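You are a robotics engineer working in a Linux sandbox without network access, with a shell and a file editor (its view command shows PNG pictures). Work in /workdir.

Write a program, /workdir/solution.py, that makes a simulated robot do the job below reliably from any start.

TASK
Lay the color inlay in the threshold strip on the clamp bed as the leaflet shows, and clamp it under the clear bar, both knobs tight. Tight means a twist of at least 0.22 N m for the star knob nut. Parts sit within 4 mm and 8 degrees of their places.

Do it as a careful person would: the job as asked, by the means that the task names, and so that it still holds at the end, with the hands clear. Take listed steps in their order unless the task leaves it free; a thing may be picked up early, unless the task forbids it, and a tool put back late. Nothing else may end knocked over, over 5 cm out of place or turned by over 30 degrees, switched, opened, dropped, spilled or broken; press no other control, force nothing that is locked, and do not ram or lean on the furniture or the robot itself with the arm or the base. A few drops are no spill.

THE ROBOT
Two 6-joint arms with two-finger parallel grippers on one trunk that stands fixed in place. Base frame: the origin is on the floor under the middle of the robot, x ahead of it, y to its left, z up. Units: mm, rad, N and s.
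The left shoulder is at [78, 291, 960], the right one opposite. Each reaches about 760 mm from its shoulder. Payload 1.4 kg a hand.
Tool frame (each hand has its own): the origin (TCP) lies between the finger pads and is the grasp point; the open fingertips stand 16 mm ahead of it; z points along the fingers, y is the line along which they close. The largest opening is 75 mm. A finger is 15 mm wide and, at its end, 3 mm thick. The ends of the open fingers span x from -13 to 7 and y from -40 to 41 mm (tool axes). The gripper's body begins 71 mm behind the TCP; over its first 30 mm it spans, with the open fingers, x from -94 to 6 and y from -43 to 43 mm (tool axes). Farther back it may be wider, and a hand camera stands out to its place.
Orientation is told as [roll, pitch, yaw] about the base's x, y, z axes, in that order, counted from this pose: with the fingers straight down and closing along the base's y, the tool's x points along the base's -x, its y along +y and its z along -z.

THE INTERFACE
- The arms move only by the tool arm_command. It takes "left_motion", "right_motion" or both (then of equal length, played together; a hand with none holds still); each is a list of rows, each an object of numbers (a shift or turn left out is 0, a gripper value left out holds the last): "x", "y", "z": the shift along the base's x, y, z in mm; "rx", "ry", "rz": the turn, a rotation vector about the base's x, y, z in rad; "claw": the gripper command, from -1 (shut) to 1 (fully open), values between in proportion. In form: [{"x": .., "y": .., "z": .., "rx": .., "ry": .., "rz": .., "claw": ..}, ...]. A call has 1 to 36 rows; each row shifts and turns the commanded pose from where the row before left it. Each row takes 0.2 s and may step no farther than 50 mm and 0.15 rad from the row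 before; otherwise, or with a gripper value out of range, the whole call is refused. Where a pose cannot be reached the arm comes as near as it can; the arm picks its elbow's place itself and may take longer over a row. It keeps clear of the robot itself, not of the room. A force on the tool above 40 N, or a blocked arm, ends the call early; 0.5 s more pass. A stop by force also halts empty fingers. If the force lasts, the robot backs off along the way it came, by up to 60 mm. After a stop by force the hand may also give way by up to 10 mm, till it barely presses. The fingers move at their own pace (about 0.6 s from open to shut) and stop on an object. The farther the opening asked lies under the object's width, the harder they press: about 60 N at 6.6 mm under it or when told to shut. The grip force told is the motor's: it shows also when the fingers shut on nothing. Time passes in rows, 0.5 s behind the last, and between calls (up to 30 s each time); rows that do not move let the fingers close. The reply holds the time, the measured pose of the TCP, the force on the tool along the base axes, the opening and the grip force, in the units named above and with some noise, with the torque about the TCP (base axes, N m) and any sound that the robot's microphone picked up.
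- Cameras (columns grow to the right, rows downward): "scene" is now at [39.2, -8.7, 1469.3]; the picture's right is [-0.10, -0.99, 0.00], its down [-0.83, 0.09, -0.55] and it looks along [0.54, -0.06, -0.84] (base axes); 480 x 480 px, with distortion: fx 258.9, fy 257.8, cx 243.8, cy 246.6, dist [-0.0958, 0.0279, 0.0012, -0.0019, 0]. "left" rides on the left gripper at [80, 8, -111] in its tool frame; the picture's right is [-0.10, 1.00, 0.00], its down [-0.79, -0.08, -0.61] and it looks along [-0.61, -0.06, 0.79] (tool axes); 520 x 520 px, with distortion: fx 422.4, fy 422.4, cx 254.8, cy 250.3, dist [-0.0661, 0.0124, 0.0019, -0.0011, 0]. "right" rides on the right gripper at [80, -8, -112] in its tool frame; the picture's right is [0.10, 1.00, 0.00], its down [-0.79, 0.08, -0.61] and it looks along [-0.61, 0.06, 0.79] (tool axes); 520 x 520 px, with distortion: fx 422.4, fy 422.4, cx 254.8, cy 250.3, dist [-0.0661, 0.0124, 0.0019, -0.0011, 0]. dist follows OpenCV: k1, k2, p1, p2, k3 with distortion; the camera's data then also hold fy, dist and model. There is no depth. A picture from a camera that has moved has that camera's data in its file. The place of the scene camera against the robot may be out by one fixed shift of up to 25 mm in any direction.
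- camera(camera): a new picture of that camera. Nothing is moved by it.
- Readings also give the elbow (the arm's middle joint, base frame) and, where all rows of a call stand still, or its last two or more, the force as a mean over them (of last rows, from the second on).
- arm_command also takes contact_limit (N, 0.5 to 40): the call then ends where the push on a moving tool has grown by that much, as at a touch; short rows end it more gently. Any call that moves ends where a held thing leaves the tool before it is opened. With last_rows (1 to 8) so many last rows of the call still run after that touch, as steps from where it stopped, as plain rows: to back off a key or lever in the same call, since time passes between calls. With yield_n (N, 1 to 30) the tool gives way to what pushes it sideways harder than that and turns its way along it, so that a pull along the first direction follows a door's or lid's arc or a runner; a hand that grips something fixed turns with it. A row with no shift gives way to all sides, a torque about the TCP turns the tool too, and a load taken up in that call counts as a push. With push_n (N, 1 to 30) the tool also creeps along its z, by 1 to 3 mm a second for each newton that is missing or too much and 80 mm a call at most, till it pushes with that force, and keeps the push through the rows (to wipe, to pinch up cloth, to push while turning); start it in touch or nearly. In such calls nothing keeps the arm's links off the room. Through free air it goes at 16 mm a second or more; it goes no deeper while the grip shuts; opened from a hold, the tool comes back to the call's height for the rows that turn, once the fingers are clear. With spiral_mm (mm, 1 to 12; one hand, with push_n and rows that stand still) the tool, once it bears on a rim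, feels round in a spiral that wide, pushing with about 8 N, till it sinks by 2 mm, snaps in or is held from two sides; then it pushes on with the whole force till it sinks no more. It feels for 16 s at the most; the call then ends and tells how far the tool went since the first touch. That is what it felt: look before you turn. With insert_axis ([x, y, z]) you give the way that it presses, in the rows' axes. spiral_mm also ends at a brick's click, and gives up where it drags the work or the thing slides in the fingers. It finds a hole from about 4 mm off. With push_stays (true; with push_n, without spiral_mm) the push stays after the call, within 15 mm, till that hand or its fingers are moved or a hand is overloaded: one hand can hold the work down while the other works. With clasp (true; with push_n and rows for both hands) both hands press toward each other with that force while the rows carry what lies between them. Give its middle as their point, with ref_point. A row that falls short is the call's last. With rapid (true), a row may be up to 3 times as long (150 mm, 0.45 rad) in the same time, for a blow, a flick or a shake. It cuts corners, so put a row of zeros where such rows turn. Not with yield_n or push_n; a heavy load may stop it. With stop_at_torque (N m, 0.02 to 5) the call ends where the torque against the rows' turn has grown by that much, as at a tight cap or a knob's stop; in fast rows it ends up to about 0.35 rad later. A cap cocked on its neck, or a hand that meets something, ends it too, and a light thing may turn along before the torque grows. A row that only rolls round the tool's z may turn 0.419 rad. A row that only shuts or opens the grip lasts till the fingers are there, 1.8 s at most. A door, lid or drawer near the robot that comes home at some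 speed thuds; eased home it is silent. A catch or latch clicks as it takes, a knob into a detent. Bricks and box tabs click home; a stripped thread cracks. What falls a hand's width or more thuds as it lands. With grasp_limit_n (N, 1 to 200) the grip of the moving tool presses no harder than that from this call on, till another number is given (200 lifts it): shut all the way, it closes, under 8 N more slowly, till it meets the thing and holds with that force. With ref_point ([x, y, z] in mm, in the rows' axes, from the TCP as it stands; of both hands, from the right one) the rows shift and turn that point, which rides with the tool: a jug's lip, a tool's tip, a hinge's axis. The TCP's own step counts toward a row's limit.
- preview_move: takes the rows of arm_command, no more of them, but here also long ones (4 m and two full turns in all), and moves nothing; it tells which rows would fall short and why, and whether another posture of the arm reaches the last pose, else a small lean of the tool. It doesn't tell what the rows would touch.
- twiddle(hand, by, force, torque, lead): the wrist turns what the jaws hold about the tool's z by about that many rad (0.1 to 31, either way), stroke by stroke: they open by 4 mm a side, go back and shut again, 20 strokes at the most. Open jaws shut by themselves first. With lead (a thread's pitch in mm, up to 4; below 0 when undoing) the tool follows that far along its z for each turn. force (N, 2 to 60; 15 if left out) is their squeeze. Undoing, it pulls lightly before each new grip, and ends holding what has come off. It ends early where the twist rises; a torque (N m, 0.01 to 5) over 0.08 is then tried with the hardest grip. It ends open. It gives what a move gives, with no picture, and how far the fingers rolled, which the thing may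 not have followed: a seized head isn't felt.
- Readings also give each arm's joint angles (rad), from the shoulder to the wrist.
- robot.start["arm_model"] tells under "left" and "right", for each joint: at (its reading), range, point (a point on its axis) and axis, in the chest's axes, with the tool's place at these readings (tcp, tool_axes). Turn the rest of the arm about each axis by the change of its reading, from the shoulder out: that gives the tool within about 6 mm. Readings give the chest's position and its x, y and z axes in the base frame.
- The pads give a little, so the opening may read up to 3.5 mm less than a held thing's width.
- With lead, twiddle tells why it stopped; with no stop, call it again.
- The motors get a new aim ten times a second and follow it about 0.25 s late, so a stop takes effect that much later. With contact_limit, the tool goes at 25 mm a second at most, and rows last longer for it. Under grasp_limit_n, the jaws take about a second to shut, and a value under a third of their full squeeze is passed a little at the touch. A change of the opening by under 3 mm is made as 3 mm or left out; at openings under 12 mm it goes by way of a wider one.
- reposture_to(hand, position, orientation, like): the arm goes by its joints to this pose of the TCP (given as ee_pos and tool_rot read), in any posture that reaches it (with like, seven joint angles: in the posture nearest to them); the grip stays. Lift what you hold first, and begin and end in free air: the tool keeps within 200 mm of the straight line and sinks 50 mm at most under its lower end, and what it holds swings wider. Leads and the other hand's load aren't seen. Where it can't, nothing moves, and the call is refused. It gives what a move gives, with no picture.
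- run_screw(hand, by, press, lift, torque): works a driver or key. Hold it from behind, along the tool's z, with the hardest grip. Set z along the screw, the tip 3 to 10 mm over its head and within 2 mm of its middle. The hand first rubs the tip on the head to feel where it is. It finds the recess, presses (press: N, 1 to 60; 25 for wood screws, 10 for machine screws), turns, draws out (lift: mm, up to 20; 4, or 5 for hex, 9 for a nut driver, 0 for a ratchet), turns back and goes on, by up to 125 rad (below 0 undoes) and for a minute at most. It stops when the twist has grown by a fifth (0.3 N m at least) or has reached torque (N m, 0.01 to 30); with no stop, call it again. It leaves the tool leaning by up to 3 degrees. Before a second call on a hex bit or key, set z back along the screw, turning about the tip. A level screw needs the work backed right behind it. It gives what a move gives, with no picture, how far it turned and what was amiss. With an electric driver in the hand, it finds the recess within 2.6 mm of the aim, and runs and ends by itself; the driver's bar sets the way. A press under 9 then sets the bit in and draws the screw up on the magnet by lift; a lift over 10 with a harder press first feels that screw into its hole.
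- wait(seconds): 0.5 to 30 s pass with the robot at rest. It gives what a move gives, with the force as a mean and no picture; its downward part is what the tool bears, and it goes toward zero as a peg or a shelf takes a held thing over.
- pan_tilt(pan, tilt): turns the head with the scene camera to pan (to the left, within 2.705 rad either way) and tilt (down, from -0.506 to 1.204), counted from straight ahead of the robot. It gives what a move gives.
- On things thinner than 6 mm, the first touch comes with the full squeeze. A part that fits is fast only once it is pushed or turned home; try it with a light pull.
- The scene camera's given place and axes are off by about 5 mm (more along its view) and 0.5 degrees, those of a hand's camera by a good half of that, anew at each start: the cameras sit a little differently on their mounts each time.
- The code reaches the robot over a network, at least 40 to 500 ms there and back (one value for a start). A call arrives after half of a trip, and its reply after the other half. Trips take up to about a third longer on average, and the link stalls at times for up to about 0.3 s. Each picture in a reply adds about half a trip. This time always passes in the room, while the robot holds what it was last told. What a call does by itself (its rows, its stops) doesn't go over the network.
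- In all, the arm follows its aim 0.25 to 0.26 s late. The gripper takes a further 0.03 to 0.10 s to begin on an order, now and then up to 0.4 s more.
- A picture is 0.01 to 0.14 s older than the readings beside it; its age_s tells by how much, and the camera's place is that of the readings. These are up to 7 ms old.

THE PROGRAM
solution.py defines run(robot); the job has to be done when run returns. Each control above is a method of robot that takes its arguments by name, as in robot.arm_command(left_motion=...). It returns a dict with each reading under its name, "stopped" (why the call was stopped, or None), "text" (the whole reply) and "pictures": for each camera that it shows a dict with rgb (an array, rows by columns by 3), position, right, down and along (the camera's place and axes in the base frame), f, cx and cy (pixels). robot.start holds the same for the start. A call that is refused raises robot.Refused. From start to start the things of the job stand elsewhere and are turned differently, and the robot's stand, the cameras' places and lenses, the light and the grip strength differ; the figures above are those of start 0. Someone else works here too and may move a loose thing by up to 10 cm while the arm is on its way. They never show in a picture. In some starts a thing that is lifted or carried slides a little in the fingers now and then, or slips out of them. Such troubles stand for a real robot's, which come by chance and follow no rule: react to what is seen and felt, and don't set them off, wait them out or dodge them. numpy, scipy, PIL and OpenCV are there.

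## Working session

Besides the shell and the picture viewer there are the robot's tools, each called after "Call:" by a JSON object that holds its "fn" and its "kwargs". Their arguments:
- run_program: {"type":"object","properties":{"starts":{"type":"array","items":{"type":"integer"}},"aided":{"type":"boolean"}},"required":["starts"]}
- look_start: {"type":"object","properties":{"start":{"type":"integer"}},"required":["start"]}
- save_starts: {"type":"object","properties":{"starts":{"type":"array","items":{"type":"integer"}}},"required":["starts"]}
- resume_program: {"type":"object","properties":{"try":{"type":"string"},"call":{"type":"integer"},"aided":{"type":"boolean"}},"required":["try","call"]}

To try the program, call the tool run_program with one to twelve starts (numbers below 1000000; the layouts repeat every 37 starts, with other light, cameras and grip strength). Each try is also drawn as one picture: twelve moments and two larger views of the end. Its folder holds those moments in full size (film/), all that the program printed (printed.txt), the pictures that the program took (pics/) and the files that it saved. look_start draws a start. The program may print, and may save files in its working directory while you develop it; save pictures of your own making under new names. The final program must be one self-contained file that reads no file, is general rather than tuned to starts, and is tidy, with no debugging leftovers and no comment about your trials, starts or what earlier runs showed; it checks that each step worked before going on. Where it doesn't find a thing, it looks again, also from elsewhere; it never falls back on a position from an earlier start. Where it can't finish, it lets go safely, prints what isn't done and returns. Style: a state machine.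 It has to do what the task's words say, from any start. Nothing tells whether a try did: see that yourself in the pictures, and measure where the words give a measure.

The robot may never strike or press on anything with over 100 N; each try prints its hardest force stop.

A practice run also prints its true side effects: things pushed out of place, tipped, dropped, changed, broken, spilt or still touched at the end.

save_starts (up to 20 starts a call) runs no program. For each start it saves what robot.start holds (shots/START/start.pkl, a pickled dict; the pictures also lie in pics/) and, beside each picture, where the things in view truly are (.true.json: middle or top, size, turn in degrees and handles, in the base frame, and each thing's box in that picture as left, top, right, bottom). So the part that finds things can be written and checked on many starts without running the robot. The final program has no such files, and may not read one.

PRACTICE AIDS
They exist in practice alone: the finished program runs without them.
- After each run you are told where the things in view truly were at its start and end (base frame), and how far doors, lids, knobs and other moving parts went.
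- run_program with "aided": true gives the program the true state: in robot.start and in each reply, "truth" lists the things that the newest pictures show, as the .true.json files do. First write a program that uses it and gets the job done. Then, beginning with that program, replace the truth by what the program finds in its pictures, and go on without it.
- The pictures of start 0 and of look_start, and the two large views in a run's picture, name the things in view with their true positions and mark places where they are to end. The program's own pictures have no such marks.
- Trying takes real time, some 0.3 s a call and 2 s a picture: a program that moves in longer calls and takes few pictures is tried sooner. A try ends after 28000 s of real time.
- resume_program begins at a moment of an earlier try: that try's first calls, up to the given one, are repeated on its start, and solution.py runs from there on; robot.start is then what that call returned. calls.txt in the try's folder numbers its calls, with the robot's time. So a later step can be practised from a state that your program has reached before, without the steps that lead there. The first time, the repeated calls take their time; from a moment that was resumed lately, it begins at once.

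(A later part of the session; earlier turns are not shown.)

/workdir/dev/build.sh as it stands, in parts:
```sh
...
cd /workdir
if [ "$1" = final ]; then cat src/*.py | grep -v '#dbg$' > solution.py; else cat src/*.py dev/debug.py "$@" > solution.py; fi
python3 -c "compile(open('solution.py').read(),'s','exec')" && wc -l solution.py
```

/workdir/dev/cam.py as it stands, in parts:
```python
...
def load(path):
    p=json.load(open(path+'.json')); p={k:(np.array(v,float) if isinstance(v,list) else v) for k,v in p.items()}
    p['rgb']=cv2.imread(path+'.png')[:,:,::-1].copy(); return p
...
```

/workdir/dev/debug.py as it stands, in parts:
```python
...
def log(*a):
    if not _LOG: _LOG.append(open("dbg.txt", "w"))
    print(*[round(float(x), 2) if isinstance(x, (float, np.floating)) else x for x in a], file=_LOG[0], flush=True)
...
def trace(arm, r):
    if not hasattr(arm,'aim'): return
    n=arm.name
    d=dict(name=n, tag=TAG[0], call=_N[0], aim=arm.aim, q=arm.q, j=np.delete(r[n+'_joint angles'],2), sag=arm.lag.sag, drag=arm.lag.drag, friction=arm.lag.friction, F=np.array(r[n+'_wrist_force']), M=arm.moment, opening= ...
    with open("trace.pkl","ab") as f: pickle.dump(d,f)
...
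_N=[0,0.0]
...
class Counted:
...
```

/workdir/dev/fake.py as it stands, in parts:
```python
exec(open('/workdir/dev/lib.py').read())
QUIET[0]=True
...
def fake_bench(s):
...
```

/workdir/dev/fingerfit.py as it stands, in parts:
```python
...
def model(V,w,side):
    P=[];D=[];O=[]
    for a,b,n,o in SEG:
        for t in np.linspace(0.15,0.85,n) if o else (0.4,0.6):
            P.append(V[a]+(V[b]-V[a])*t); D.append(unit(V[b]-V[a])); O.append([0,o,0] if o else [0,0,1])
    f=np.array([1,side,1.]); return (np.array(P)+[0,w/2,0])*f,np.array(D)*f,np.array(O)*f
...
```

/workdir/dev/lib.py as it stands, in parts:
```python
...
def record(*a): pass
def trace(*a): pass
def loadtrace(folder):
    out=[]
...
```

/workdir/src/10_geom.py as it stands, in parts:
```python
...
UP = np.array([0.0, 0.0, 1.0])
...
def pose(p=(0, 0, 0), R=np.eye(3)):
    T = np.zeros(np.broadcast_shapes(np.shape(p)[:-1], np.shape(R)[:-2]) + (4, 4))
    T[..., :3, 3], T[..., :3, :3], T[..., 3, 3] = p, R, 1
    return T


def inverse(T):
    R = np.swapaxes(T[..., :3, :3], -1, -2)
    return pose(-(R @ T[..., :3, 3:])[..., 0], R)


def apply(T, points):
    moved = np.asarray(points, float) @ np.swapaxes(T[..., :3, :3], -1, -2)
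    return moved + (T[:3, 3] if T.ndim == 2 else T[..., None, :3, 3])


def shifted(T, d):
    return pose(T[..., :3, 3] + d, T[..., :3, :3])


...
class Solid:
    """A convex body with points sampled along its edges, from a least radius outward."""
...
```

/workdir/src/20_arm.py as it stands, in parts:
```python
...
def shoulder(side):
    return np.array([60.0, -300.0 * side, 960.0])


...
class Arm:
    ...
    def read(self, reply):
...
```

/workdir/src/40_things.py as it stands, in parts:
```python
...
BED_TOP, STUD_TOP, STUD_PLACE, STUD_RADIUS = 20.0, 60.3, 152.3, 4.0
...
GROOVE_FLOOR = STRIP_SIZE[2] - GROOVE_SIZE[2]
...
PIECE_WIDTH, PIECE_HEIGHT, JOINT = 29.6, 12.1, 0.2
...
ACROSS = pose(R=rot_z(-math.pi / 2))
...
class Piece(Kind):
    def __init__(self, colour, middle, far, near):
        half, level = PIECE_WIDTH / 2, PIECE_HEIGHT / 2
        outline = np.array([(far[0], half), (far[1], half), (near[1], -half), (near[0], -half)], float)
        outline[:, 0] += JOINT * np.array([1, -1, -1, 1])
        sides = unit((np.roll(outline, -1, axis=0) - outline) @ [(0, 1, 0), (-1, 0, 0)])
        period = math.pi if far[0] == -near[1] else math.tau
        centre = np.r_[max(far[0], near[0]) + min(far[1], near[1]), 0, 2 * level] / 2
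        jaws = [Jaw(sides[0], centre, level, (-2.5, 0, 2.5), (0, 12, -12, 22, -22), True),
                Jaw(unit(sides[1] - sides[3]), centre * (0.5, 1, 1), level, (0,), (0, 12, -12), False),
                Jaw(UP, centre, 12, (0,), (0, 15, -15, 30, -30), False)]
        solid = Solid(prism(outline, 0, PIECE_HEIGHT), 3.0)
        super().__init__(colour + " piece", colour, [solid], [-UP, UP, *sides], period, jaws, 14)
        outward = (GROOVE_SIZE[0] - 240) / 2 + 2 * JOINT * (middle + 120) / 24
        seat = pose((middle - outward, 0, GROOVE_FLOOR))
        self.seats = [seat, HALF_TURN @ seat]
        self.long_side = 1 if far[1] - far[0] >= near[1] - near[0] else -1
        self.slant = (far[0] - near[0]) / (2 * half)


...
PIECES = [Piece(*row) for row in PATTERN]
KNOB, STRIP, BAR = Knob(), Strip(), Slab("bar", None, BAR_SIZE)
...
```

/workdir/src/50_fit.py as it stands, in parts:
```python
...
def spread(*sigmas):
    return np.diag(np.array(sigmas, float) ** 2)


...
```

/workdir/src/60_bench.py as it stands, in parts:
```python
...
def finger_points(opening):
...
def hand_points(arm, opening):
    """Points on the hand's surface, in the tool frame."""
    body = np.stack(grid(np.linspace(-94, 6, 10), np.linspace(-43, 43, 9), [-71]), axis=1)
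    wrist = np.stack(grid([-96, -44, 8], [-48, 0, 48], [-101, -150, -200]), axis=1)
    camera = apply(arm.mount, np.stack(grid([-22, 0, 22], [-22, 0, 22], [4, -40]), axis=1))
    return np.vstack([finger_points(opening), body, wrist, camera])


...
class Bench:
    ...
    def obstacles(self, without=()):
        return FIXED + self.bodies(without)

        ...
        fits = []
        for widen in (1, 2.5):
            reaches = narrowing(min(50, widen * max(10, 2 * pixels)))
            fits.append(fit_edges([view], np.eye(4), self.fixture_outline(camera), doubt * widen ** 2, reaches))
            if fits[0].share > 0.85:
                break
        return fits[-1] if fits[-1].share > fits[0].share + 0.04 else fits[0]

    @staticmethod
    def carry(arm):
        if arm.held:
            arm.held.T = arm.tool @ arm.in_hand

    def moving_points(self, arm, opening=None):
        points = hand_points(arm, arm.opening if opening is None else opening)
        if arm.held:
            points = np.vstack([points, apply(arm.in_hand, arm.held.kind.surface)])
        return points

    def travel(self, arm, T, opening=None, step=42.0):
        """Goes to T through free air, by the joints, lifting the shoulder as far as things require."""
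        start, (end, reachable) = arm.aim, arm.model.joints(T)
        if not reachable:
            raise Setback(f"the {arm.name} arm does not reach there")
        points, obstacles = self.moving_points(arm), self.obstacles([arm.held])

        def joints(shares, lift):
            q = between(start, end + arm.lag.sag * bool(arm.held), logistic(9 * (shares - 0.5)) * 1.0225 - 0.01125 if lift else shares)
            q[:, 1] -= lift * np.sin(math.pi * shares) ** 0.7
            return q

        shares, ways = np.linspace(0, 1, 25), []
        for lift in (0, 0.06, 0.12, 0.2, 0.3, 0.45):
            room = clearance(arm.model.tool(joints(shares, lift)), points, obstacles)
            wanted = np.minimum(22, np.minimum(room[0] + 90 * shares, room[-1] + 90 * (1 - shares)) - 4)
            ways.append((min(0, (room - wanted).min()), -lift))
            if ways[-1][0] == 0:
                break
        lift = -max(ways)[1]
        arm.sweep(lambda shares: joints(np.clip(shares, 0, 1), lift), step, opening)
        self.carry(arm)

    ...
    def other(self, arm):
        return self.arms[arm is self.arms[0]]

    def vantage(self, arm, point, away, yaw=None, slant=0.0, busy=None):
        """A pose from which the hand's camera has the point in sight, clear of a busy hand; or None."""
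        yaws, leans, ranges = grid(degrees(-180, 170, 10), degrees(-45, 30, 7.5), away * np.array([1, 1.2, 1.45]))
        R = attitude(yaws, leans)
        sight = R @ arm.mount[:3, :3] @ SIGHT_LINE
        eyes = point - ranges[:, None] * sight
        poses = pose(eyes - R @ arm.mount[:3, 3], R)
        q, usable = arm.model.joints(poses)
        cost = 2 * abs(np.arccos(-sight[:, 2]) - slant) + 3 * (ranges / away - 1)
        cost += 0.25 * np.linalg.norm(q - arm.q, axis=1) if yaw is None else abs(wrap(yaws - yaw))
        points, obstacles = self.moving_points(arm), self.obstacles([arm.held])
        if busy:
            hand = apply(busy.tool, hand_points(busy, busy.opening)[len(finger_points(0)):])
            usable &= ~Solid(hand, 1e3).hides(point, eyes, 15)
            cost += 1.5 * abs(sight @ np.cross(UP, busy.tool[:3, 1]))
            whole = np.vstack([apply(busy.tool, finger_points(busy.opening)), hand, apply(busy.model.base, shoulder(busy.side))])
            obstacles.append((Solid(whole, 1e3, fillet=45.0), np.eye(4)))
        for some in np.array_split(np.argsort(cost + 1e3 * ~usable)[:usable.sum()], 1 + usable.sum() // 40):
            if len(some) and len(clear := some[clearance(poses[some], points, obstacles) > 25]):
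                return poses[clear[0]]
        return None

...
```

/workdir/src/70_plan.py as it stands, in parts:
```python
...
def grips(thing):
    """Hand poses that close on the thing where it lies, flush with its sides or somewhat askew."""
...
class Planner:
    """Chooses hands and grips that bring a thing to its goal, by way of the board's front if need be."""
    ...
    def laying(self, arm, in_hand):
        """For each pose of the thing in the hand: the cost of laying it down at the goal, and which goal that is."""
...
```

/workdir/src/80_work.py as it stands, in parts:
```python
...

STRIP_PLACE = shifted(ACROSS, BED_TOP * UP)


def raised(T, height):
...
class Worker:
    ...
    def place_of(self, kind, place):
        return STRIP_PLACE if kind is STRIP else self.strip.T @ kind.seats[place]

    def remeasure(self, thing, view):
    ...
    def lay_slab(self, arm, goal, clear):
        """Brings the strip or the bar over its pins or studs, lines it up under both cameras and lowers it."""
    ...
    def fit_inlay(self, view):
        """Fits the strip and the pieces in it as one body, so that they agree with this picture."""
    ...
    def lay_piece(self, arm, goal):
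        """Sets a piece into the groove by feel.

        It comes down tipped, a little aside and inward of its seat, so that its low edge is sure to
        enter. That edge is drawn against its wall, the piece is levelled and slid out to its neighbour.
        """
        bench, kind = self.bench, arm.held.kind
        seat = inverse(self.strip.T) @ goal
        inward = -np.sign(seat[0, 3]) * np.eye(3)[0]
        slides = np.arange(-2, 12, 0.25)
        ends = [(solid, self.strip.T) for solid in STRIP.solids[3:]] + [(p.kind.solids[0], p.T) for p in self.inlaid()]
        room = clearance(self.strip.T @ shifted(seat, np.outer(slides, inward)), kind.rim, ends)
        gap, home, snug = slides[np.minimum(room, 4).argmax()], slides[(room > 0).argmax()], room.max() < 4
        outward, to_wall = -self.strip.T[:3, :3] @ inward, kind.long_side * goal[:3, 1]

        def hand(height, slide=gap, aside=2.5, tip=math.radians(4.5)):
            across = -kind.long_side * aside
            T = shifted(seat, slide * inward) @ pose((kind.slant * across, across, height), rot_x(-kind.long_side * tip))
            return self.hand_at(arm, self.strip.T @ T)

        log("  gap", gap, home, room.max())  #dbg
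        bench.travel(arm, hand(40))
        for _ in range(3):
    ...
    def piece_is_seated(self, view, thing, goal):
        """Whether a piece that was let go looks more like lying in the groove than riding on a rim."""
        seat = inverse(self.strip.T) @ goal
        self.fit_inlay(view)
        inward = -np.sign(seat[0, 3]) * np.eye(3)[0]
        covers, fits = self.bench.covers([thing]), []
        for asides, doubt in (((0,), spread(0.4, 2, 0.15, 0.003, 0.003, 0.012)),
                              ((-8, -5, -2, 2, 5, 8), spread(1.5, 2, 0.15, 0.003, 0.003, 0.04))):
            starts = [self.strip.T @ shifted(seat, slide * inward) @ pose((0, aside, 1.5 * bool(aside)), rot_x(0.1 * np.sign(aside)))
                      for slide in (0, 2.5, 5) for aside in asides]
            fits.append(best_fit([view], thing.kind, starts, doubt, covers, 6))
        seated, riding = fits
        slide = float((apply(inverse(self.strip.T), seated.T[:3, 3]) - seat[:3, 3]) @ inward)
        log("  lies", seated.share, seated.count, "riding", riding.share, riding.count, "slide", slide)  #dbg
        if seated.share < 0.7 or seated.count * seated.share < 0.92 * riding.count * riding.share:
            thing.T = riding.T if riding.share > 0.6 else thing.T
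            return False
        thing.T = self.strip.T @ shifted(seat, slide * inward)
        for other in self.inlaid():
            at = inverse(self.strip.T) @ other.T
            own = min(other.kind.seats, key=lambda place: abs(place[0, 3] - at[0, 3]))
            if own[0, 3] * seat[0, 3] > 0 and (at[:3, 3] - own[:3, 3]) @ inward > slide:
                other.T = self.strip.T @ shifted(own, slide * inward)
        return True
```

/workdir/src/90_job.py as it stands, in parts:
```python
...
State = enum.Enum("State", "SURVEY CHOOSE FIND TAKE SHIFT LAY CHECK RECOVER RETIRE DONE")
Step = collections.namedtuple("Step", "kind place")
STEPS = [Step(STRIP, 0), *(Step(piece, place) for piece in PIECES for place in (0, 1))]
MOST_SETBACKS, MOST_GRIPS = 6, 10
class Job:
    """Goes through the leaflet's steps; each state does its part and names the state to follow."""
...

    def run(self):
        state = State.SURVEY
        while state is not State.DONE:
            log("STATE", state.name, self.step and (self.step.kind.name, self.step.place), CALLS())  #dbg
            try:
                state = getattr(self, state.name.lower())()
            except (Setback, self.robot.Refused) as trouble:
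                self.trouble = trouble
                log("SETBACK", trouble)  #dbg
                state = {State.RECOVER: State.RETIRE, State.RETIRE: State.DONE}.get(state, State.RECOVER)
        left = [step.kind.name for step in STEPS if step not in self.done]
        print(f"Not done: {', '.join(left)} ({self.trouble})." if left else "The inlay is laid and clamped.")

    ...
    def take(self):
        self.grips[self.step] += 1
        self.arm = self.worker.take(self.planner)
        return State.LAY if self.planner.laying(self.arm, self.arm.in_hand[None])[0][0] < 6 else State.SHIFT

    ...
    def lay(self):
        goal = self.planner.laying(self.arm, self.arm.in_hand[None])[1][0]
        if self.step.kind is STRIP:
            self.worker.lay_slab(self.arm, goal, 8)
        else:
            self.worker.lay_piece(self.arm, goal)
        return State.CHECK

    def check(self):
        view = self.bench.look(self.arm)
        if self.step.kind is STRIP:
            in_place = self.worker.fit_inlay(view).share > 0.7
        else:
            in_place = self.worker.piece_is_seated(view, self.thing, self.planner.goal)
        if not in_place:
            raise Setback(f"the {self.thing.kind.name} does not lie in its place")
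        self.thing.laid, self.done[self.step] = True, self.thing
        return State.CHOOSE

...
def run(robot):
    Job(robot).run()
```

```bash
cd /workdir && python3 - <<'E'
import re
def sub(f,a,b,n=1):
    s=open(f).read(); assert a in s,(f,a); open(f,'w').write(s.replace(a,b) if n==0 else s.replace(a,b,n))
W='src/80_work.py'
sub('src/40_things.py',"        self.long_side = 1 if far[1] - far[0] >= near[1] - near[0] else -1\n","")
sub(W,"        outward, to_wall = -self.strip.T[:3, :3] @ inward, kind.long_side * goal[:3, 1]\n",
"        near_side = -np.sign(goal[0, 1])\n        outward, to_wall = -self.strip.T[:3, :3] @ inward, near_side * goal[:3, 1]\n")
sub(W,"kind.long_side","near_side",0)
sub(W,"so that its low edge is sure to\n        enter.","so that its near edge is sure to\n        enter.")
sub(W,"((0,), spread(0.4, 2, 0.15, 0.003, 0.003, 0.012))","((0,), spread(0.5, 2, 0.15, 0.003, 0.003, 0.02))")
sub(W,"""        log("  lies", seated.share, seated.count, "riding", riding.share, riding.count, "slide", slide)  #dbg
        if seated.share < 0.7 or seated.count * seated.share < 0.92 * riding.count * riding.share:
""","""        astray = abs(apply(inverse(self.strip.T), riding.T[:3, 3])[1]) > 2 and riding.share > seated.share + 0.1
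        log("  lies", seated.share, seated.count, "riding", riding.share, riding.count, astray, "slide", slide)  #dbg
        if seated.share < 0.7 or astray:
""")
sub(W,"STRIP_PLACE = shifted(ACROSS, BED_TOP * UP)\n","STRIP_PLACE = shifted(ACROSS, BED_TOP * UP)\nBAR_PLACE = shifted(STRIP_PLACE, (GROOVE_FLOOR + PIECE_HEIGHT) * UP)\n")
sub(W,"        return STRIP_PLACE if kind is STRIP else self.strip.T @ kind.seats[place]\n",
"""        if kind is KNOB:
            return pose((0, STUD_PLACE * (1 - 2 * place), STUD_TOP))
        return self.strip.T @ kind.seats[place] if kind in PIECES else STRIP_PLACE if kind is STRIP else BAR_PLACE
""")
J='src/90_job.py'
sub(J,"for place in (0, 1))]","for place in (0, 1)), Step(BAR, 0)]")
sub(J,"        return State.LAY if self.planner.laying(self.arm, self.arm.in_hand[None])[0][0] < 6 else State.SHIFT",
"""        cost = self.planner.laying(self.arm, self.arm.in_hand[None])[0][0]
        return State.LAY if cost < (6 if self.grips[self.step] < 3 else np.inf) else State.SHIFT""")
sub(J,"""            self.worker.lay_slab(self.arm, goal, 8)
""","""            self.worker.lay_slab(self.arm, goal, 8)
        elif self.step.kind is BAR:
            self.worker.lay_slab(self.arm, goal, STUD_TOP - goal[2, 3])
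""")
sub(J,"""            in_place = self.worker.fit_inlay(view).share > 0.7
""","""            in_place = self.worker.fit_inlay(view).share > 0.7
        elif self.step.kind is BAR:
            in_place = True
""")
sub(J,"""    def run(self):
        state = State.SURVEY
        while state is not State.DONE:
""","""    def run(self, state=State.SURVEY):
        while state is not State.DONE:
            snapshot(self, state)  #dbg
""")
sub('src/60_bench.py',"""        points, obstacles = self.moving_points(arm), self.obstacles([arm.held])

        def joints""","""        points, obstacles = self.moving_points(arm), self.obstacles([arm.held]) + [self.hull(self.other(arm), 10)]

        def joints""")
sub('src/60_bench.py',"""            whole = np.vstack([apply(busy.tool, finger_points(busy.opening)), hand, apply(busy.model.base, shoulder(busy.side))])
            obstacles.append((Solid(whole, 1e3, fillet=45.0), np.eye(4)))
""","""            obstacles.append(self.hull(busy, 45))
""")
sub('src/60_bench.py',"""    def travel(self""","""    @staticmethod
    def hull(arm, margin):
        \"\"\"An obstacle round the arm, from its hand to its shoulder.\"\"\"
        points = [*apply(arm.tool, hand_points(arm, arm.opening)), apply(arm.model.base, shoulder(arm.side))]
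        return Solid(points, 1e3, fillet=margin), np.eye(4)

    def travel(self""")
s=open('dev/debug.py').read()
s+='''
def snapshot(job, state):
    if state.name not in ("CHOOSE","LAY","TAKE"): return
    b=job.bench; ix=lambda t: None if t is None else b.things.index(t)
    d=dict(state=state.name, red=b.bed_redness, wood=b.wood, things=[{k:v for k,v in t.__dict__.items() if k!="kind"} for t in b.things],
           done=[(STEPS.index(s),ix(t)) for s,t in job.done.items()], step=job.step and STEPS.index(job.step), thing=ix(job.thing), arm=job.arm and job.arm.name,
           arms=[dict(model=a.model.__dict__, lag=a.lag.__dict__, held=ix(a.held), own={k:v for k,v in a.__dict__.items() if k not in("robot","model","lag","held")}) for a in b.arms])
    with open("snaps.pkl","ab") as f: pickle.dump((_N[0],d),f)
def restore(robot, blob):
    import base64, zlib
    n,d=pickle.loads(zlib.decompress(base64.b64decode(blob))); _N[0]=n
    robot=Counted(robot); st=dict(robot.start); st["pictures"]={k:robot._r.camera(camera=k)["pictures"][k] for k in ("left","right")}; robot.start=st; _N[0]+=2
    job=Job(robot); b=job.bench; b.bed_redness,b.wood=d["red"],d["wood"]
    for t,x in zip(b.things,d["things"]): t.__dict__.update(x)
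    for a,x in zip(b.arms,d["arms"]):
        a.model.__dict__.update(x["model"]); a.lag.__dict__.update(x["lag"]); a.__dict__.update(x["own"]); a.held=None if x["held"] is None else b.things[x["held"]]
        if a.name==d["arm"]: job.arm=a
    job.done={STEPS[s]:b.things[t] for s,t in d["done"]}
    if d["step"] is not None:
        job.step=STEPS[d["step"]]; job.thing=b.things[d["thing"]]; job.planner=Planner(b,job.thing,job.worker.place_of(*job.step))
    return job, State[d["state"]]
'''
open('dev/debug.py','w').write(s)
open('dev/snap.py','w').write('''# usage: snap.py RUN CALL -> dev/_snap.py (SNAP blob + run that resumes the job); without CALL lists snapshots
import pickle,sys,zlib,base64
S=[]
with open('/workdir/runs/'+sys.argv[1]+'/snaps.pkl','rb') as f:
    while True:
        try: S.append(pickle.load(f))
        except EOFError: break
if len(sys.argv)<3: print([(n,d['state'],d['step']) for n,d in S])
else:
    s=[x for x in S if x[0]==int(sys.argv[2])][0]
    open('/workdir/dev/_snap.py','w').write('\\nSNAP=%r\\ndef run(robot):\\n    job,state=restore(robot,SNAP); job.run(state)\\n'%base64.b64encode(zlib.compress(pickle.dumps(s))))
''')
sub('dev/lib.py',"def trace(*a): pass","def trace(*a): pass\ndef snapshot(*a): pass")
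E
cat > /tmp/t.py <<'E'
exec(open('/workdir/dev/fake.py').read())
b=fake_bench(1)
t=time.time()
for i in range(5): h=b.hull(b.arms[0],10)
print((time.time()-t)/5, len(h[0].planes))
E
python3 /tmp/t.py; dev/build.sh; python3 dev/barreach.py | head -22; head -5 runs/018_start1/calls.txt; grep -n "STATE" runs/018_start1/dbg.txt | head -5
```

```text
0.002851390838623047 28
2081 solution.py
0 (567, -70) 154 -32 106.0 8 - | - | 150l l-48 r12 | 150l l-48 r6 | 150l l-48 r0
1 (517, -20) 130 -34 96.0 0 125l l42 r-6 | 50l l-48 r6 | 0r l-48 r-6
2 (517, 30) 193 -78 -90.0 0 - | - | - | - | -
3 (517, -20) 100 0 -90.0 0 50r l-48 r-6 | 0l l-48 r6
4 (417, -70) 161 141 72.0 7 0r l-48 r-12
5 (517, 80) 100 0 -90.0 0 0l l-48 r6
6 (567, 30) 118 -34 -95.0 0 - | - | 75r l-48 r-6 | 50r l-48 r-6 | 50r l-48 r-6
7 (567, -20) 162 -65 -77.0 8 - | - | - | 150l l-48 r12 | -
8 (467, -20) 168 -116 -91.0 0 - | 0r l18 r6
9 (567, -20) 136 -160 -104.0 12 - | - | 75r l-48 r-12 | 0r l-48 r-12
10 (567, -20) 159 14 105.0 8 - | - | 125l l-48 r12 | 100l l-48 r12 | 100l l-48 r0
11 (517, 80) 96 109 85.0 0 75l l-48 r6 | 0l l0 r-6
12 (567, -70) 143 -162 70.0 9 - | 100r l-54 r-12 | 0r l-48 r-12
14 (467, -20) 145 -2 85.0 17 - | 0r l-48 r-12
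15 (517, 30) 100 0 -90.0 0 25l l-48 r6 | 0l l-48 r0
16 (567, -70) 100 0 -90.0 0 - | - | 50r l-48 r-6 | 25r l-42 r-6 | 25r l-36 r-6
17 (517, 30) 100 0 -90.0 0 25l l-48 r6 | 0l l-48 r0
18 (467, 80) 167 -2 -74.0 7 0l l-48 r6
19 (517, -70) 128 -17 89.0 0 - | 0r l-48 r-6
7 (567, -20) 75 0 90 0 - | - | - | - | -
7 (567, -20) 100 0 90 0 - | - | 50r l-48 r-6 | 50r l-42 r-6 | 75l l-48 r-6
7 (567, -20) 160 0 90 0 - | - | - | - | -
1 3.0 s arm_command
2 4.8 s arm_command
3 4.9 s camera
4 9.7 s arm_command
5 9.7 s camera
1:STATE SURVEY None call 0 t=0
34:STATE CHOOSE None call 32 t=79
35:STATE FIND ('strip', 0) call 32 t=79
36:STATE TAKE ('strip', 0) call 32 t=79
49:STATE LAY ('strip', 0) call 42 t=99
```

Call:
{"fn": "run_program", "kwargs": {"starts": [4,5]}}

```text
start 4: the program ran to its end; ended at 1499 s after 750 calls; force stops 0; side effects: none; picture: runs/019_start4/film.png
truly, at the start (base frame, mm): grooved threshold strip middle [258.0, -49.0, 758.0], turned 96.0 degrees; blue inlay piece middle [252.0, 296.0, 758.0], turned 8.0 degrees; blue inlay piece middle [358.0, -499.0, 746.0], turned -15.0 degrees; brown inlay piece middle [425.0, -305.0, 758.0], turned 155.0 degrees; brown inlay piece middle [503.0, -394.0, 758.0], turned 75.0 degrees; green inlay piece middle [263.0, -491.0, 750.0], turned 44.0 degrees; green inlay piece middle [442.0, 234.0, 758.0], turned -112.0 degrees; pink inlay piece middle [466.0, 305.0, 758.0], turned 112.0 degrees; pink inlay piece middle [327.0, 169.0, 758.0], turned -36.0 degrees; black inlay piece middle [386.0, 326.0, 758.0], turned -52.0 degrees; black inlay piece middle [322.0, -363.0, 758.0], turned 138.0 degrees; clear pressure bar middle [578.0, 71.0, 755.0], turned 72.0 degrees; star knob nut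 middle [412.0, 173.0, 763.0], turned -76.0 degrees; star knob nut middle [413.0, -391.0, 763.0], turned -113.0 degrees; inlay clamp bed middle [417.0, -70.0, 782.0], turned -90.0 degrees; inlay parts board middle [397.0, -70.0, 746.0], turned -90.0 degrees
truly, at the end (base frame, mm): grooved threshold strip middle [417.0, -70.0, 778.0], turned 90.0 degrees; blue inlay piece middle [417.0, -60.0, 787.0], turned -89.0 degrees; blue inlay piece middle [416.0, -84.0, 787.0], turned 91.0 degrees; brown inlay piece middle [417.0, -37.0, 787.0], turned 91.0 degrees; brown inlay piece middle [416.0, -108.0, 787.0], turned -90.0 degrees; green inlay piece middle [417.0, -131.0, 787.0], turned -90.0 degrees; green inlay piece middle [416.0, -11.0, 787.0], turned 91.0 degrees; pink inlay piece middle [417.0, -154.0, 787.0], turned 90.0 degrees; pink inlay piece middle [416.0, 15.0, 787.0], turned -90.0 degrees; black inlay piece middle [417.0, 36.0, 787.0], turned 90.0 degrees; black inlay piece middle [416.0, -175.0, 787.0], turned -90.0 degrees; clear pressure bar middle [490.0, -118.0, 758.0], turned 91.0 degrees; star knob nut middle [412.0, 173.0, 763.0], turned -76.0 degrees; star knob nut middle [413.0, -391.0, 763.0], turned -113.0 degrees; towel middle [583.0, 455.0, 763.0], its own corners [[664.0, 477.0, 761.0], [506.0, 523.0, 745.0], [493.0, 442.0, 745.0], [663.0, 393.0, 779.0]], 23% lying open; towel tub middle [582.0, 458.0, 770.0], turned -90.0 degrees
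Not done: bar (the right arm was stopped: stopped in row 11 (right hand): the held thing left the tool; the commanded pose is now the measured one).

start 5: the program ran to its end; ended at 1248 s after 546 calls; force stops 0; side effects: none; picture: runs/019_start5/film.png
truly, at the start (base frame, mm): grooved threshold strip middle [338.0, 91.0, 757.0], turned 90.0 degrees; blue inlay piece middle [428.0, 342.0, 758.0], turned -26.0 degrees; blue inlay piece middle [574.0, -265.0, 758.0], turned -108.0 degrees; brown inlay piece middle [446.0, -298.0, 758.0], turned -145.0 degrees; brown inlay piece middle [509.0, -241.0, 758.0], turned -178.0 degrees; green inlay piece middle [381.0, -132.0, 758.0], turned 78.0 degrees; green inlay piece middle [609.0, 323.0, 758.0], turned 34.0 degrees; pink inlay piece middle [535.0, 474.0, 758.0], turned -86.0 degrees; pink inlay piece middle [471.0, 485.0, 756.0], turned -110.0 degrees; black inlay piece middle [510.0, 303.0, 758.0], turned 70.0 degrees; black inlay piece middle [330.0, -362.0, 746.0], turned 77.0 degrees; clear pressure bar middle [617.0, 80.0, 758.0], turned -90.0 degrees; star knob nut middle [544.0, 409.0, 763.0], turned 45.0 degrees; star knob nut middle [590.0, -197.0, 763.0], turned 148.0 degrees; folded crew t-shirt middle [521.0, -709.0, 769.0], turned -89.0 degrees; folded crew t-shirt middle [538.0, -704.0, 749.0], turned -91.0 degrees
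truly, at the end (base frame, mm): grooved threshold strip middle [517.0, 81.0, 778.0], turned 90.0 degrees; blue inlay piece middle [517.0, 94.0, 787.0], turned -94.0 degrees; blue inlay piece middle [516.0, 68.0, 787.0], turned 90.0 degrees; brown inlay piece middle [517.0, 44.0, 787.0], turned -89.0 degrees; brown inlay piece middle [517.0, 119.0, 787.0], turned 90.0 degrees; green inlay piece middle [517.0, 19.0, 787.0], turned -90.0 degrees; green inlay piece middle [516.0, 142.0, 787.0], turned 90.0 degrees; pink inlay piece middle [517.0, 165.0, 787.0], turned -90.0 degrees; pink inlay piece middle [517.0, -4.0, 787.0], turned 90.0 degrees; black inlay piece middle [517.0, 186.0, 787.0], turned 90.0 degrees; black inlay piece middle [517.0, -25.0, 787.0], turned -90.0 degrees; clear pressure bar middle [516.0, 81.0, 799.0], turned -90.0 degrees; star knob nut middle [544.0, 409.0, 763.0], turned 45.0 degrees; star knob nut middle [590.0, -197.0, 763.0], turned 148.0 degrees; folded crew t-shirt middle [521.0, -709.0, 769.0], turned -89.0 degrees; folded crew t-shirt middle [538.0, -704.0, 749.0], turned -91.0 degrees
The inlay is laid and clamped.
```

```bash
cd /workdir && grep -E "SETBACK|lies|STOPPED|SOUND" runs/019_start5/dbg.txt | cut -c1-150; echo; grep -E "SETBACK|lies|STOPPED|SOUND" runs/019_start4/dbg.txt | cut -c1-170; n=$(grep -n "STATE FIND ('bar'" runs/019_start4/dbg.txt | head -1 | cut -d: -f1); tail -n +$n runs/019_start4/dbg.txt | grep -v "  move" | head -70 | cut -c1-170
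```

```text
  lies 0.88 36 riding 0.68 32 False slide -1.83
  lies 0.93 38 riding 0.98 40 False slide 2.26
  lies 0.94 32 riding 0.97 36 False slide 1.14
  lies 0.94 47 riding 0.63 33 False slide 2.01
  lies 0.94 32 riding 0.92 35 False slide 2.03
  lies 1.0 42 riding 1.0 42 False slide 0.96
  lies 0.91 31 riding 1.0 37 False slide 0.64
  lies 0.87 45 riding 0.88 46 False slide 2.47
  lies 1.0 34 riding 0.91 32 False slide 0.61
  lies 0.79 27 riding 1.0 37 False slide 2.99

SETBACK the left arm does not reach there
  lies 0.76 31 riding 0.77 36 False slide -2.36
  lies 0.9 37 riding 0.8 37 False slide 0.12
  lies 1.0 35 riding 0.97 37 False slide 1.95
  lies 0.85 44 riding 0.69 36 False slide 3.79
  lies 1.0 34 riding 0.94 33 False slide 0.87
  lies 0.95 40 riding 1.0 49 False slide 3.61
  lies 0.71 37 riding 0.77 40 False slide 0.89
  lies 0.94 32 riding 0.91 32 False slide 2.24
SETBACK the grip on the blue piece missed
SETBACK the grip on the blue piece missed
  lies 0.98 51 riding 0.92 48 False slide -0.81
  lies 0.79 27 riding 0.95 37 False slide 2.78
SETBACK the grip on the bar missed
SETBACK the bar is not where it was
SETBACK the bar does not sit in the hand as it should
   STOPPED stopped in row 9 (right hand): the held thing left the tool; the commanded pose is now the measured one
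SETBACK the right arm was stopped: stopped in row 9 (right hand): the held thing left the tool; the commanded pose is now the measured one
SETBACK the bar does not sit in the hand as it should
SETBACK the bar does not go down in its place
   STOPPED stopped in row 11 (right hand): the held thing left the tool; the commanded pose is now the measured one
SETBACK the right arm was stopped: stopped in row 11 (right hand): the held thing left the tool; the commanded pose is now the measured one
STATE FIND ('bar', 0) call 471 t=961
STATE TAKE ('bar', 0) call 471 t=961
plan bar right 5.88 True y64 l-24 r7 [112.9 -13.1  26.8] 51.31
look 86 right (0.98, 159) at [117.9 -16.5  75.5] moved [ 1.3 -2.1 -0.5 -0.1 -0.  -0.3]
  way 2 0.99 252 1.57 [160.9 141.9  -2.6] 6.76
plan bar right 5.83 True y64 l-24 r6 [113.5 -12.6  26.7] 51.32
     press [ 0.5  0.3  0.3 -0.1 -0.1 -0.1]
  at grip [ 0.5  0.2  0.4 -0.1 -0.1 -0.1]
  closed 0.0 [ 3.2  1.1  4.6  0.1 -0.8 -0.1]
SETBACK the grip on the bar missed
STATE RECOVER ('bar', 0) call 484 t=990
STATE FIND ('bar', 0) call 484 t=990
STATE TAKE ('bar', 0) call 484 t=990
plan bar right 6.06 True y64 l-30 r6 [121.   11.2  25.5] 51.32
look 87 right (0.95, 126) at [121.7   6.2  66.3] moved [-0.1 -0.6  0.6 -0.1 -0.  -0.1]
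  way 2 0.27 68 1.52 [165.8 142.3  -3.4] 5.15
SETBACK the bar is not where it was
STATE RECOVER ('bar', 0) call 486 t=994
STATE FIND ('bar', 0) call 486 t=994
look 88 left (0.98, 138) at [ 17.1 153.6 233. ] moved [-1.  -1.2  0.4 -0.1 -0.1 -0.1]
slab bar 1.6 1.18 [165. 141.]
  way 2 0.99 238 0.91 [165.9 140.6  -2.6] 5.72
STATE TAKE ('bar', 0) call 489 t=1004
plan bar right 4.88 True y64 l-24 r5 [98.6 -6.  27.5] 46.0
look 89 right (0.96, 186) at [100.  -11.   73.4] moved [-0.2 -0.8  0.3 -0.  -0.  -0.1]
  way 2 1.0 253 1.36 [165.9 140.2  -2.3] 5.6
plan bar right 4.89 True y64 l-24 r5 [98.7 -6.4 27.8] 46.0
     press [-0.2 -0.2  0.7  0.  -0.  -0.1]
  at grip [-1.2 -0.7 -0.8 -0.   0.1 -0.1]
  closed 33.5 [-0.9 -0.8  0.3 -0.1  0.2 -0.1]
look 90 right (0.97, 153) at [ 89.9 -10.9  47.5] moved [-0.4 -0.9 -0.2 -0.3  0.  -0.1]
  held 1.0 223 moved [ 2.2 -0.3  3.3  0.1  1.4  0.3] opening 33.5
STATE LAY ('bar', 0) call 500 t=1032
look 91 right (0.96, 308) at [  33.5 -168.9  116.3] moved [ 3.5 -1.8  0.4  0.2 -0.3 -0.4]
look 92 left (0.97, 198) at [-20.4 150.3 160.6] moved [ 0.3  0.2 -0.3 -0.   0.   0. ]
  held 0.14 44 moved [ 21.9   0.7 -10.5  -0.   -0.1  -0. ] opening 33.8
SETBACK the bar does not sit in the hand as it should
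STATE RECOVER ('bar', 0) call 504 t=1042
stage 1.1 y90 l-14 r0 [-122.5 -290.   101.4] 13.68
look 93 right (1.0, 123) at [-130.  -281.2  126.6] moved [ 0.8 -0.7  0.2  0.1 -0.1 -0. ]
     press [-5.2  0.4 -2.4 -0.2  1.2  0.3]
look 94 right (0.99, 170) at [-131.  -291.   136.2] moved [-0.4 -0.9 -0.   0.   0.1  0. ]
STATE FIND ('bar', 0) call 514 t=1060
look 95 right (0.89, 286) at [-238.7 -130.9  243. ] moved [ 0.1  0.5 -0.5  0.   0.  -0.1]
slab bar 0.69 1.48 [-108. -138.]
look 96 right (0.99, 196) at [-135.  -276.1  246.5] moved [-0.2 -0.5  0.1 -0.   0.1 -0. ]
slab bar 0.84 1.57 [  81. -114.]
look 97 right (0.96, 430) at [-180.4   33.8  246.5] moved [-0.4  0.4 -0.3 -0.1 -0.   0. ]
slab bar 0.96 1.57 [ 81. -36.]
  way 0 0.25 103 0.0 [ 91.1 -32.2   0. ] 0.0
look 98 right (0.88, 173) at [-270.  -387.7  245. ] moved [-1.1  0.4 -0.4  0.2  0.2 -0. ]
slab bar 0.96 1.57 [ 81. -36.]
  way 0 0.28 126 0.01 [ 91.3 -33.3   0. ] 0.01
look 99 left (1.0, 272) at [-300.9  137.   248.6] moved [-0.5 -0.5  0.6  0.1  0.1  0.1]
slab bar 0.81 1.57 [ 81. -36.]
look 100 right (0.96, 227) at [ -18.2 -129.4  231.6] moved [ 0.1 -0.1  0.1  0.  -0.1 -0. ]
slab bar 0.72 1.57 [ 81. -36.]
look 101 right (0.9, 77) at [-148.8 -489.5  246.4] moved [-0.1  0.9 -0.1  0.1  0.   0.1]
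slab bar 0.72 1.57 [ 81. -36.]
look 102 right (0.99, 85) at [ -39.8 -398.1  230.4] moved [ 0.2 -0.2 -0.1  0.1 -0.  -0.1]
slab bar 0.71 1.57 [ 81. -36.]
look 103 left (0.99, 195) at [-169.8  321.1  248.9] moved [-0.2  0.3  0.3 -0.1 -0.   0. ]
slab bar 0.63 1.57 [ 81. -36.]
look 104 left (0.97, 289) at [-26.1 212.8 249.2] moved [-0.1  0.   0.6 -0.1 -0.1  0. ]
slab bar 0.54 1.57 [ 81. -36.]
look 105 left (0.92, 85) at [-174.1  430.   268. ] moved [ 0.4  0.1  0.1 -0.  -0.1 -0.1]
slab bar 0.59 1.57 [-102. -138.]
look 106 left (1.0, 68) at [ 44.7  80.4 215.6] moved [-0.3 -0.8  0.4  0.2  0.  -0.3]
slab bar 0.49 0.04 [207. 474.]
look 107 right (1.0, 65) at [  74.8 -267.2  233.7] moved [ 0.2 -0.5  0.1 -0.  -0.  -0.1]
```

View /workdir/runs/019_start5/film.png

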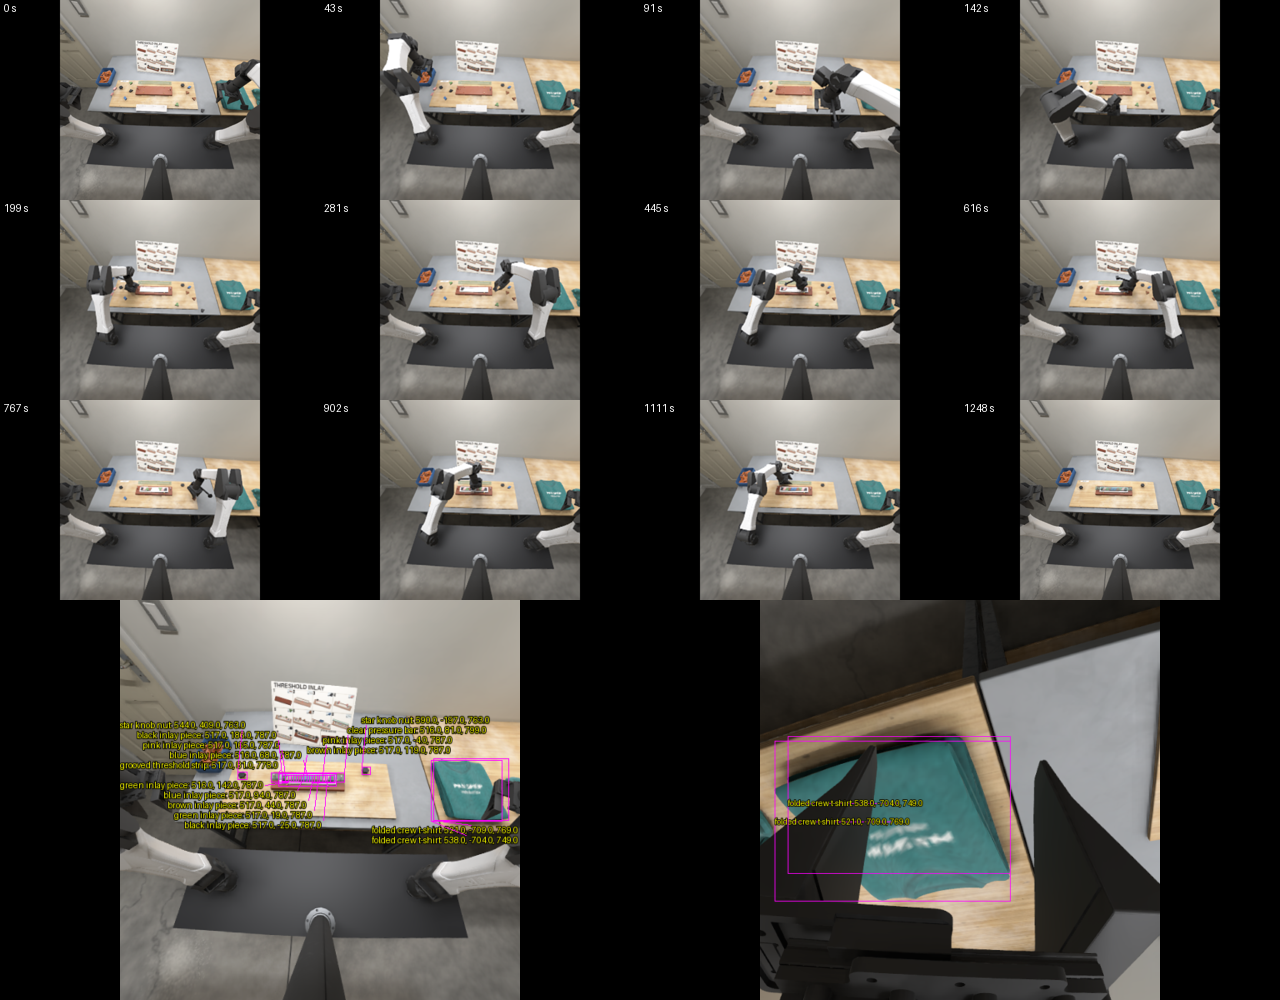

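```bash
cd /workdir && python3 dev/snap.py 019_start5 | tail -c 300; n=$(grep -n "STATE FIND ('bar'" runs/019_start5/dbg.txt | head -1 | cut -d: -f1); tail -n +$n runs/019_start5/dbg.txt | cut -c1-170 | head -60; tail -3 runs/019_start5/calls.txt
```

```text
17, 'CHOOSE', 7), (317, 'TAKE', 8), (339, 'TAKE', 8), (350, 'LAY', 8), (367, 'CHOOSE', 8), (367, 'TAKE', 9), (377, 'LAY', 9), (394, 'CHOOSE', 9), (394, 'TAKE', 10), (415, 'TAKE', 10), (437, 'TAKE', 10), (447, 'LAY', 10), (464, 'CHOOSE', 10), (464, 'TAKE', 11), (477, 'LAY', 11), (544, 'CHOOSE', 11)]
STATE FIND ('bar', 0) call 464 t=1083
STATE TAKE ('bar', 0) call 464 t=1083
plan bar left 6.94 False y90 l30 r-10 [97.4  2.  23.7] 47.57
look 91 left (1.0, 50) at [90.6 -0.1 73.5] moved [-1.5 -0.3 -0.4 -0.   0.1 -0. ]
  way 0 0.62 73 0.06 [101.4   0.1  -0. ] 0.01
plan bar left 7.94 False y89 l24 r-10 [99.  54.2 23.7] 47.57
look 92 left (0.98, 49) at [94.  53.1 76.2] moved [-0.8 -0.2  0.2 -0.   0.1 -0. ]
  way 0 0.63 75 0.25 [100.9   0.1  -0.2] 0.03
plan bar left 7.32 False y90 l24 r-10 [98.  28.3 23.5] 47.57
     move [ 1.1  3.9 -1.9  0.2 -0.1  0.1] sag [  1.   -4.6  18.9 -10.   -3.5   6.2] [1.6 7.7 4.3 4.8 3.2 2.7]
     move [-0.1 -0.  -0.5  0.2  0.2  0.1] sag [  0.7  -6.2  22.  -12.6  -5.1   5.7] [1.5 7.7 4.1 5.1 3.7 2.6]
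     press [ 0.2  0.1 -0.1  0.2  0.   0.1]
  at grip [0.2 0.1 0.1 0.2 0.  0.1]
  closed 34.1 [-0.1  0.   0.4  0.2  0.1  0.1]
     move [-4.7  2.7 -9.   0.8  1.6  0.3] sag [  4.  -16.2  16.5 -25.3 -12.9   5.1] [1.5 7.7 4.1 5.  3.7 2.6]
look 93 left (0.97, 35) at [92.2 30.7 43.2] moved [-1.5 -0.6 -1.5  0.1  0.2 -0.1]
  held 0.84 49 moved [-1.2 -0.3  1.8  0.   0.1 -0.1] opening 34.1
STATE LAY ('bar', 0) call 477 t=1122
look 94 left (1.0, 84) at [ -2.5  30.5 101.2] moved [ 1.4  0.2 -0.9  0.1 -0.2  0. ]
look 95 right (0.96, 162) at [ -44.4 -169.6  159. ] moved [ 0.8 -0.  -0.2  0.1 -0.1 -0.1]
  held 0.69 146 moved [ 3.2 -0.6 -0.9  0.  -0.2  0. ] opening 34.1
     move [ 0.2 -0.5 -0.   0.3 -0.2  0.1] sag [  0.5 -10.2   3.9 -19.2 -26.8   5.7] [1.7 8.2 3.4 4.7 3.9 2.9]
look 96 left (1.0, 84) at [-4.  29.5 90.1] moved [ 0.7 -0.1 -0.7  0.1 -0.1 -0. ]
look 97 right (0.92, 205) at [ -44.2 -169.4  159. ] moved [ 0.7  0.1 -0.2  0.  -0.  -0. ]
  held 0.79 172 moved [ 0.8  0.   0.1 -0.   0.  -0. ] opening 34.1
  over [ 0.  -1.5 25.3  0.3 -0.2  0.1]
     move [ 0.3 -1.3 -0.4  0.3 -0.1  0.1] sag [ -1.  -10.3   3.8 -18.2 -29.3   3.6] [1.9 8.2 3.4 4.7 4.2 3.4]
     move [-0.9 -1.1  0.3 -0.   0.3 -0.1] sag [ -1.  -10.7   5.2 -21.  -28.8   3.6] [1.9 8.3 3.2 3.8 4.2 3.4]
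     move [ 0.1 -0.7  0.4 -0.1 -0.  -0.1] sag [ -1.3 -10.6   5.9 -21.5 -28.6   4. ] [2.  8.2 3.3 3.9 4.2 3.4]
     move [ 0.1 -0.7 -0.7 -0.1 -0.3 -0.1] sag [ -1.7 -10.2   3.8 -17.6 -28.8   4.2] [2.  8.2 3.1 4.  4.2 3.4]
     press [-0.6  0.6 -2.3  0.1  0.2  0.1]
  ends [ 150.6    0.8   10.1 -149.4    0.4    9.5]
     press [-1.  -0.2  1.1 -0.2  0.5  0.2]
  ends [ 149.7    1.6    0.5 -150.3    0.6    1.8]
look 98 left (1.0, 76) at [-3.6 31.5 66.8] moved [ 1.9  0.6  0.4 -0.  -0.3  0.1]
look 99 right (0.88, 173) at [ -44.2 -169.   159.2] moved [ 0.5  0.5  0.   0.  -0.1 -0. ]
  held 0.81 175 moved [-0.7  0.4 -1.3  0.3  0.8 -0.4] opening 34.1
  ends [ 151.4    1.9   -0.2 -148.5   -1.7    6.2]
look 100 right (0.91, 183) at [ -44.1 -169.   159.1] moved [ 0.5  0.4 -0.1  0.  -0.1 -0. ]
     move [ 0.9  1.5 -0.3 -0.1  0.1  0.3] sag [ -1.4 -11.1   4.5 -17.4 -23.9   4.2] [2.  8.3 2.9 4.  3.6 3.4]
look 101 left (1.0, 82) at [-3.3 30.4 88. ] moved [ 0.6  0.  -0.9  0.1 -0.1 -0. ]
look 102 right (0.9, 200) at [ -44.  -168.8  159.2] moved [ 0.5  0.5 -0.1  0.  -0.1 -0. ]
  held 0.83 176 moved [-0.2 -0.   0.2  0.2 -0.2  0.2] opening 34.1
  over [-0.1  0.9 23.4  0.3  0.   0. ]
     move [-0.3  1.  -1.3  0.2  0.1  0.1] sag [ -1.  -11.5   3.5 -17.5 -25.5   3.4] [2.  8.2 2.7 4.  3.7 3.2]
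     move [ 0.8  0.2  0.9 -0.1 -0.1  0.2] sag [ -0.9 -10.8   3.6 -17.1 -25.    2.5] [2.  8.1 2.7 4.1 3.7 3.3]
     move [-1.7  1.  -0.5  0.3  0.6 -0.2] sag [ -0.6 -11.8   5.9 -22.9 -25.8   4.4] [2.1 7.9 2.9 2.9 3.5 2.9]
     move [-0.1  0.1  0.3 -0.1  0.1 -0.1] sag [ -0.5 -12.    6.7 -24.4 -24.6   5.2] [2.1 7.9 3.1 3.3 3.3 3.1]
     press [0.1 0.6 0.7 0.  0.2 0.2]
  ends [ 150.6    0.4   12.9 -149.4   -0.6   12.8]
     press [-1.  -0.4 10.5 -0.7 -0.2 -0.1]
  ends [ 149.2    0.7    9.  -150.7    1.3   12.8]
look 103 right (0.9, 180) at [ -44.1 -168.7  159.3] moved [ 0.3  0.6  0.1  0.  -0.1  0. ]
     move [-0.1 -1.2  1.  -0.2 -0.1 -0.4] sag [  0.  -11.9   8.4 -25.2 -19.2   8.3] [2.  7.9 2.8 3.2 3.  2.8]
look 104 left (1.0, 83) at [-3.1 31.2 90.5] moved [ 0.8  0.3 -1.   0.1 -0.1  0. ]
look 105 right (0.93, 209) at [ -44.  -168.5  159.2] moved [ 0.4  0.6 -0.1  0.  -0.1  0. ]
  held 0.8 171 moved [ 0.3  0.1 -0.4  0.3  0.6  0.1] opening 34.1
  over [-0.1  1.4 26.6 -0.8 -0.4 -0.4]
     move [ 0.7  1.3 -0.1  0.4 -0.2  0.1] sag [ -0.3 -11.2   8.  -24.8 -22.8   7.8] [1.9 8.1 2.9 3.2 2.1 2.7]
     move [ 0.3  0.7 -2.   0.3  0.1  0.3] sag [ -1.  -12.8   8.  -24.4 -24.5   6. ] [1.8 7.8 2.9 3.3 2.5 2.7]
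544 1238.0 s camera
545 1242.8 s arm_command
546 1247.8 s arm_command
```

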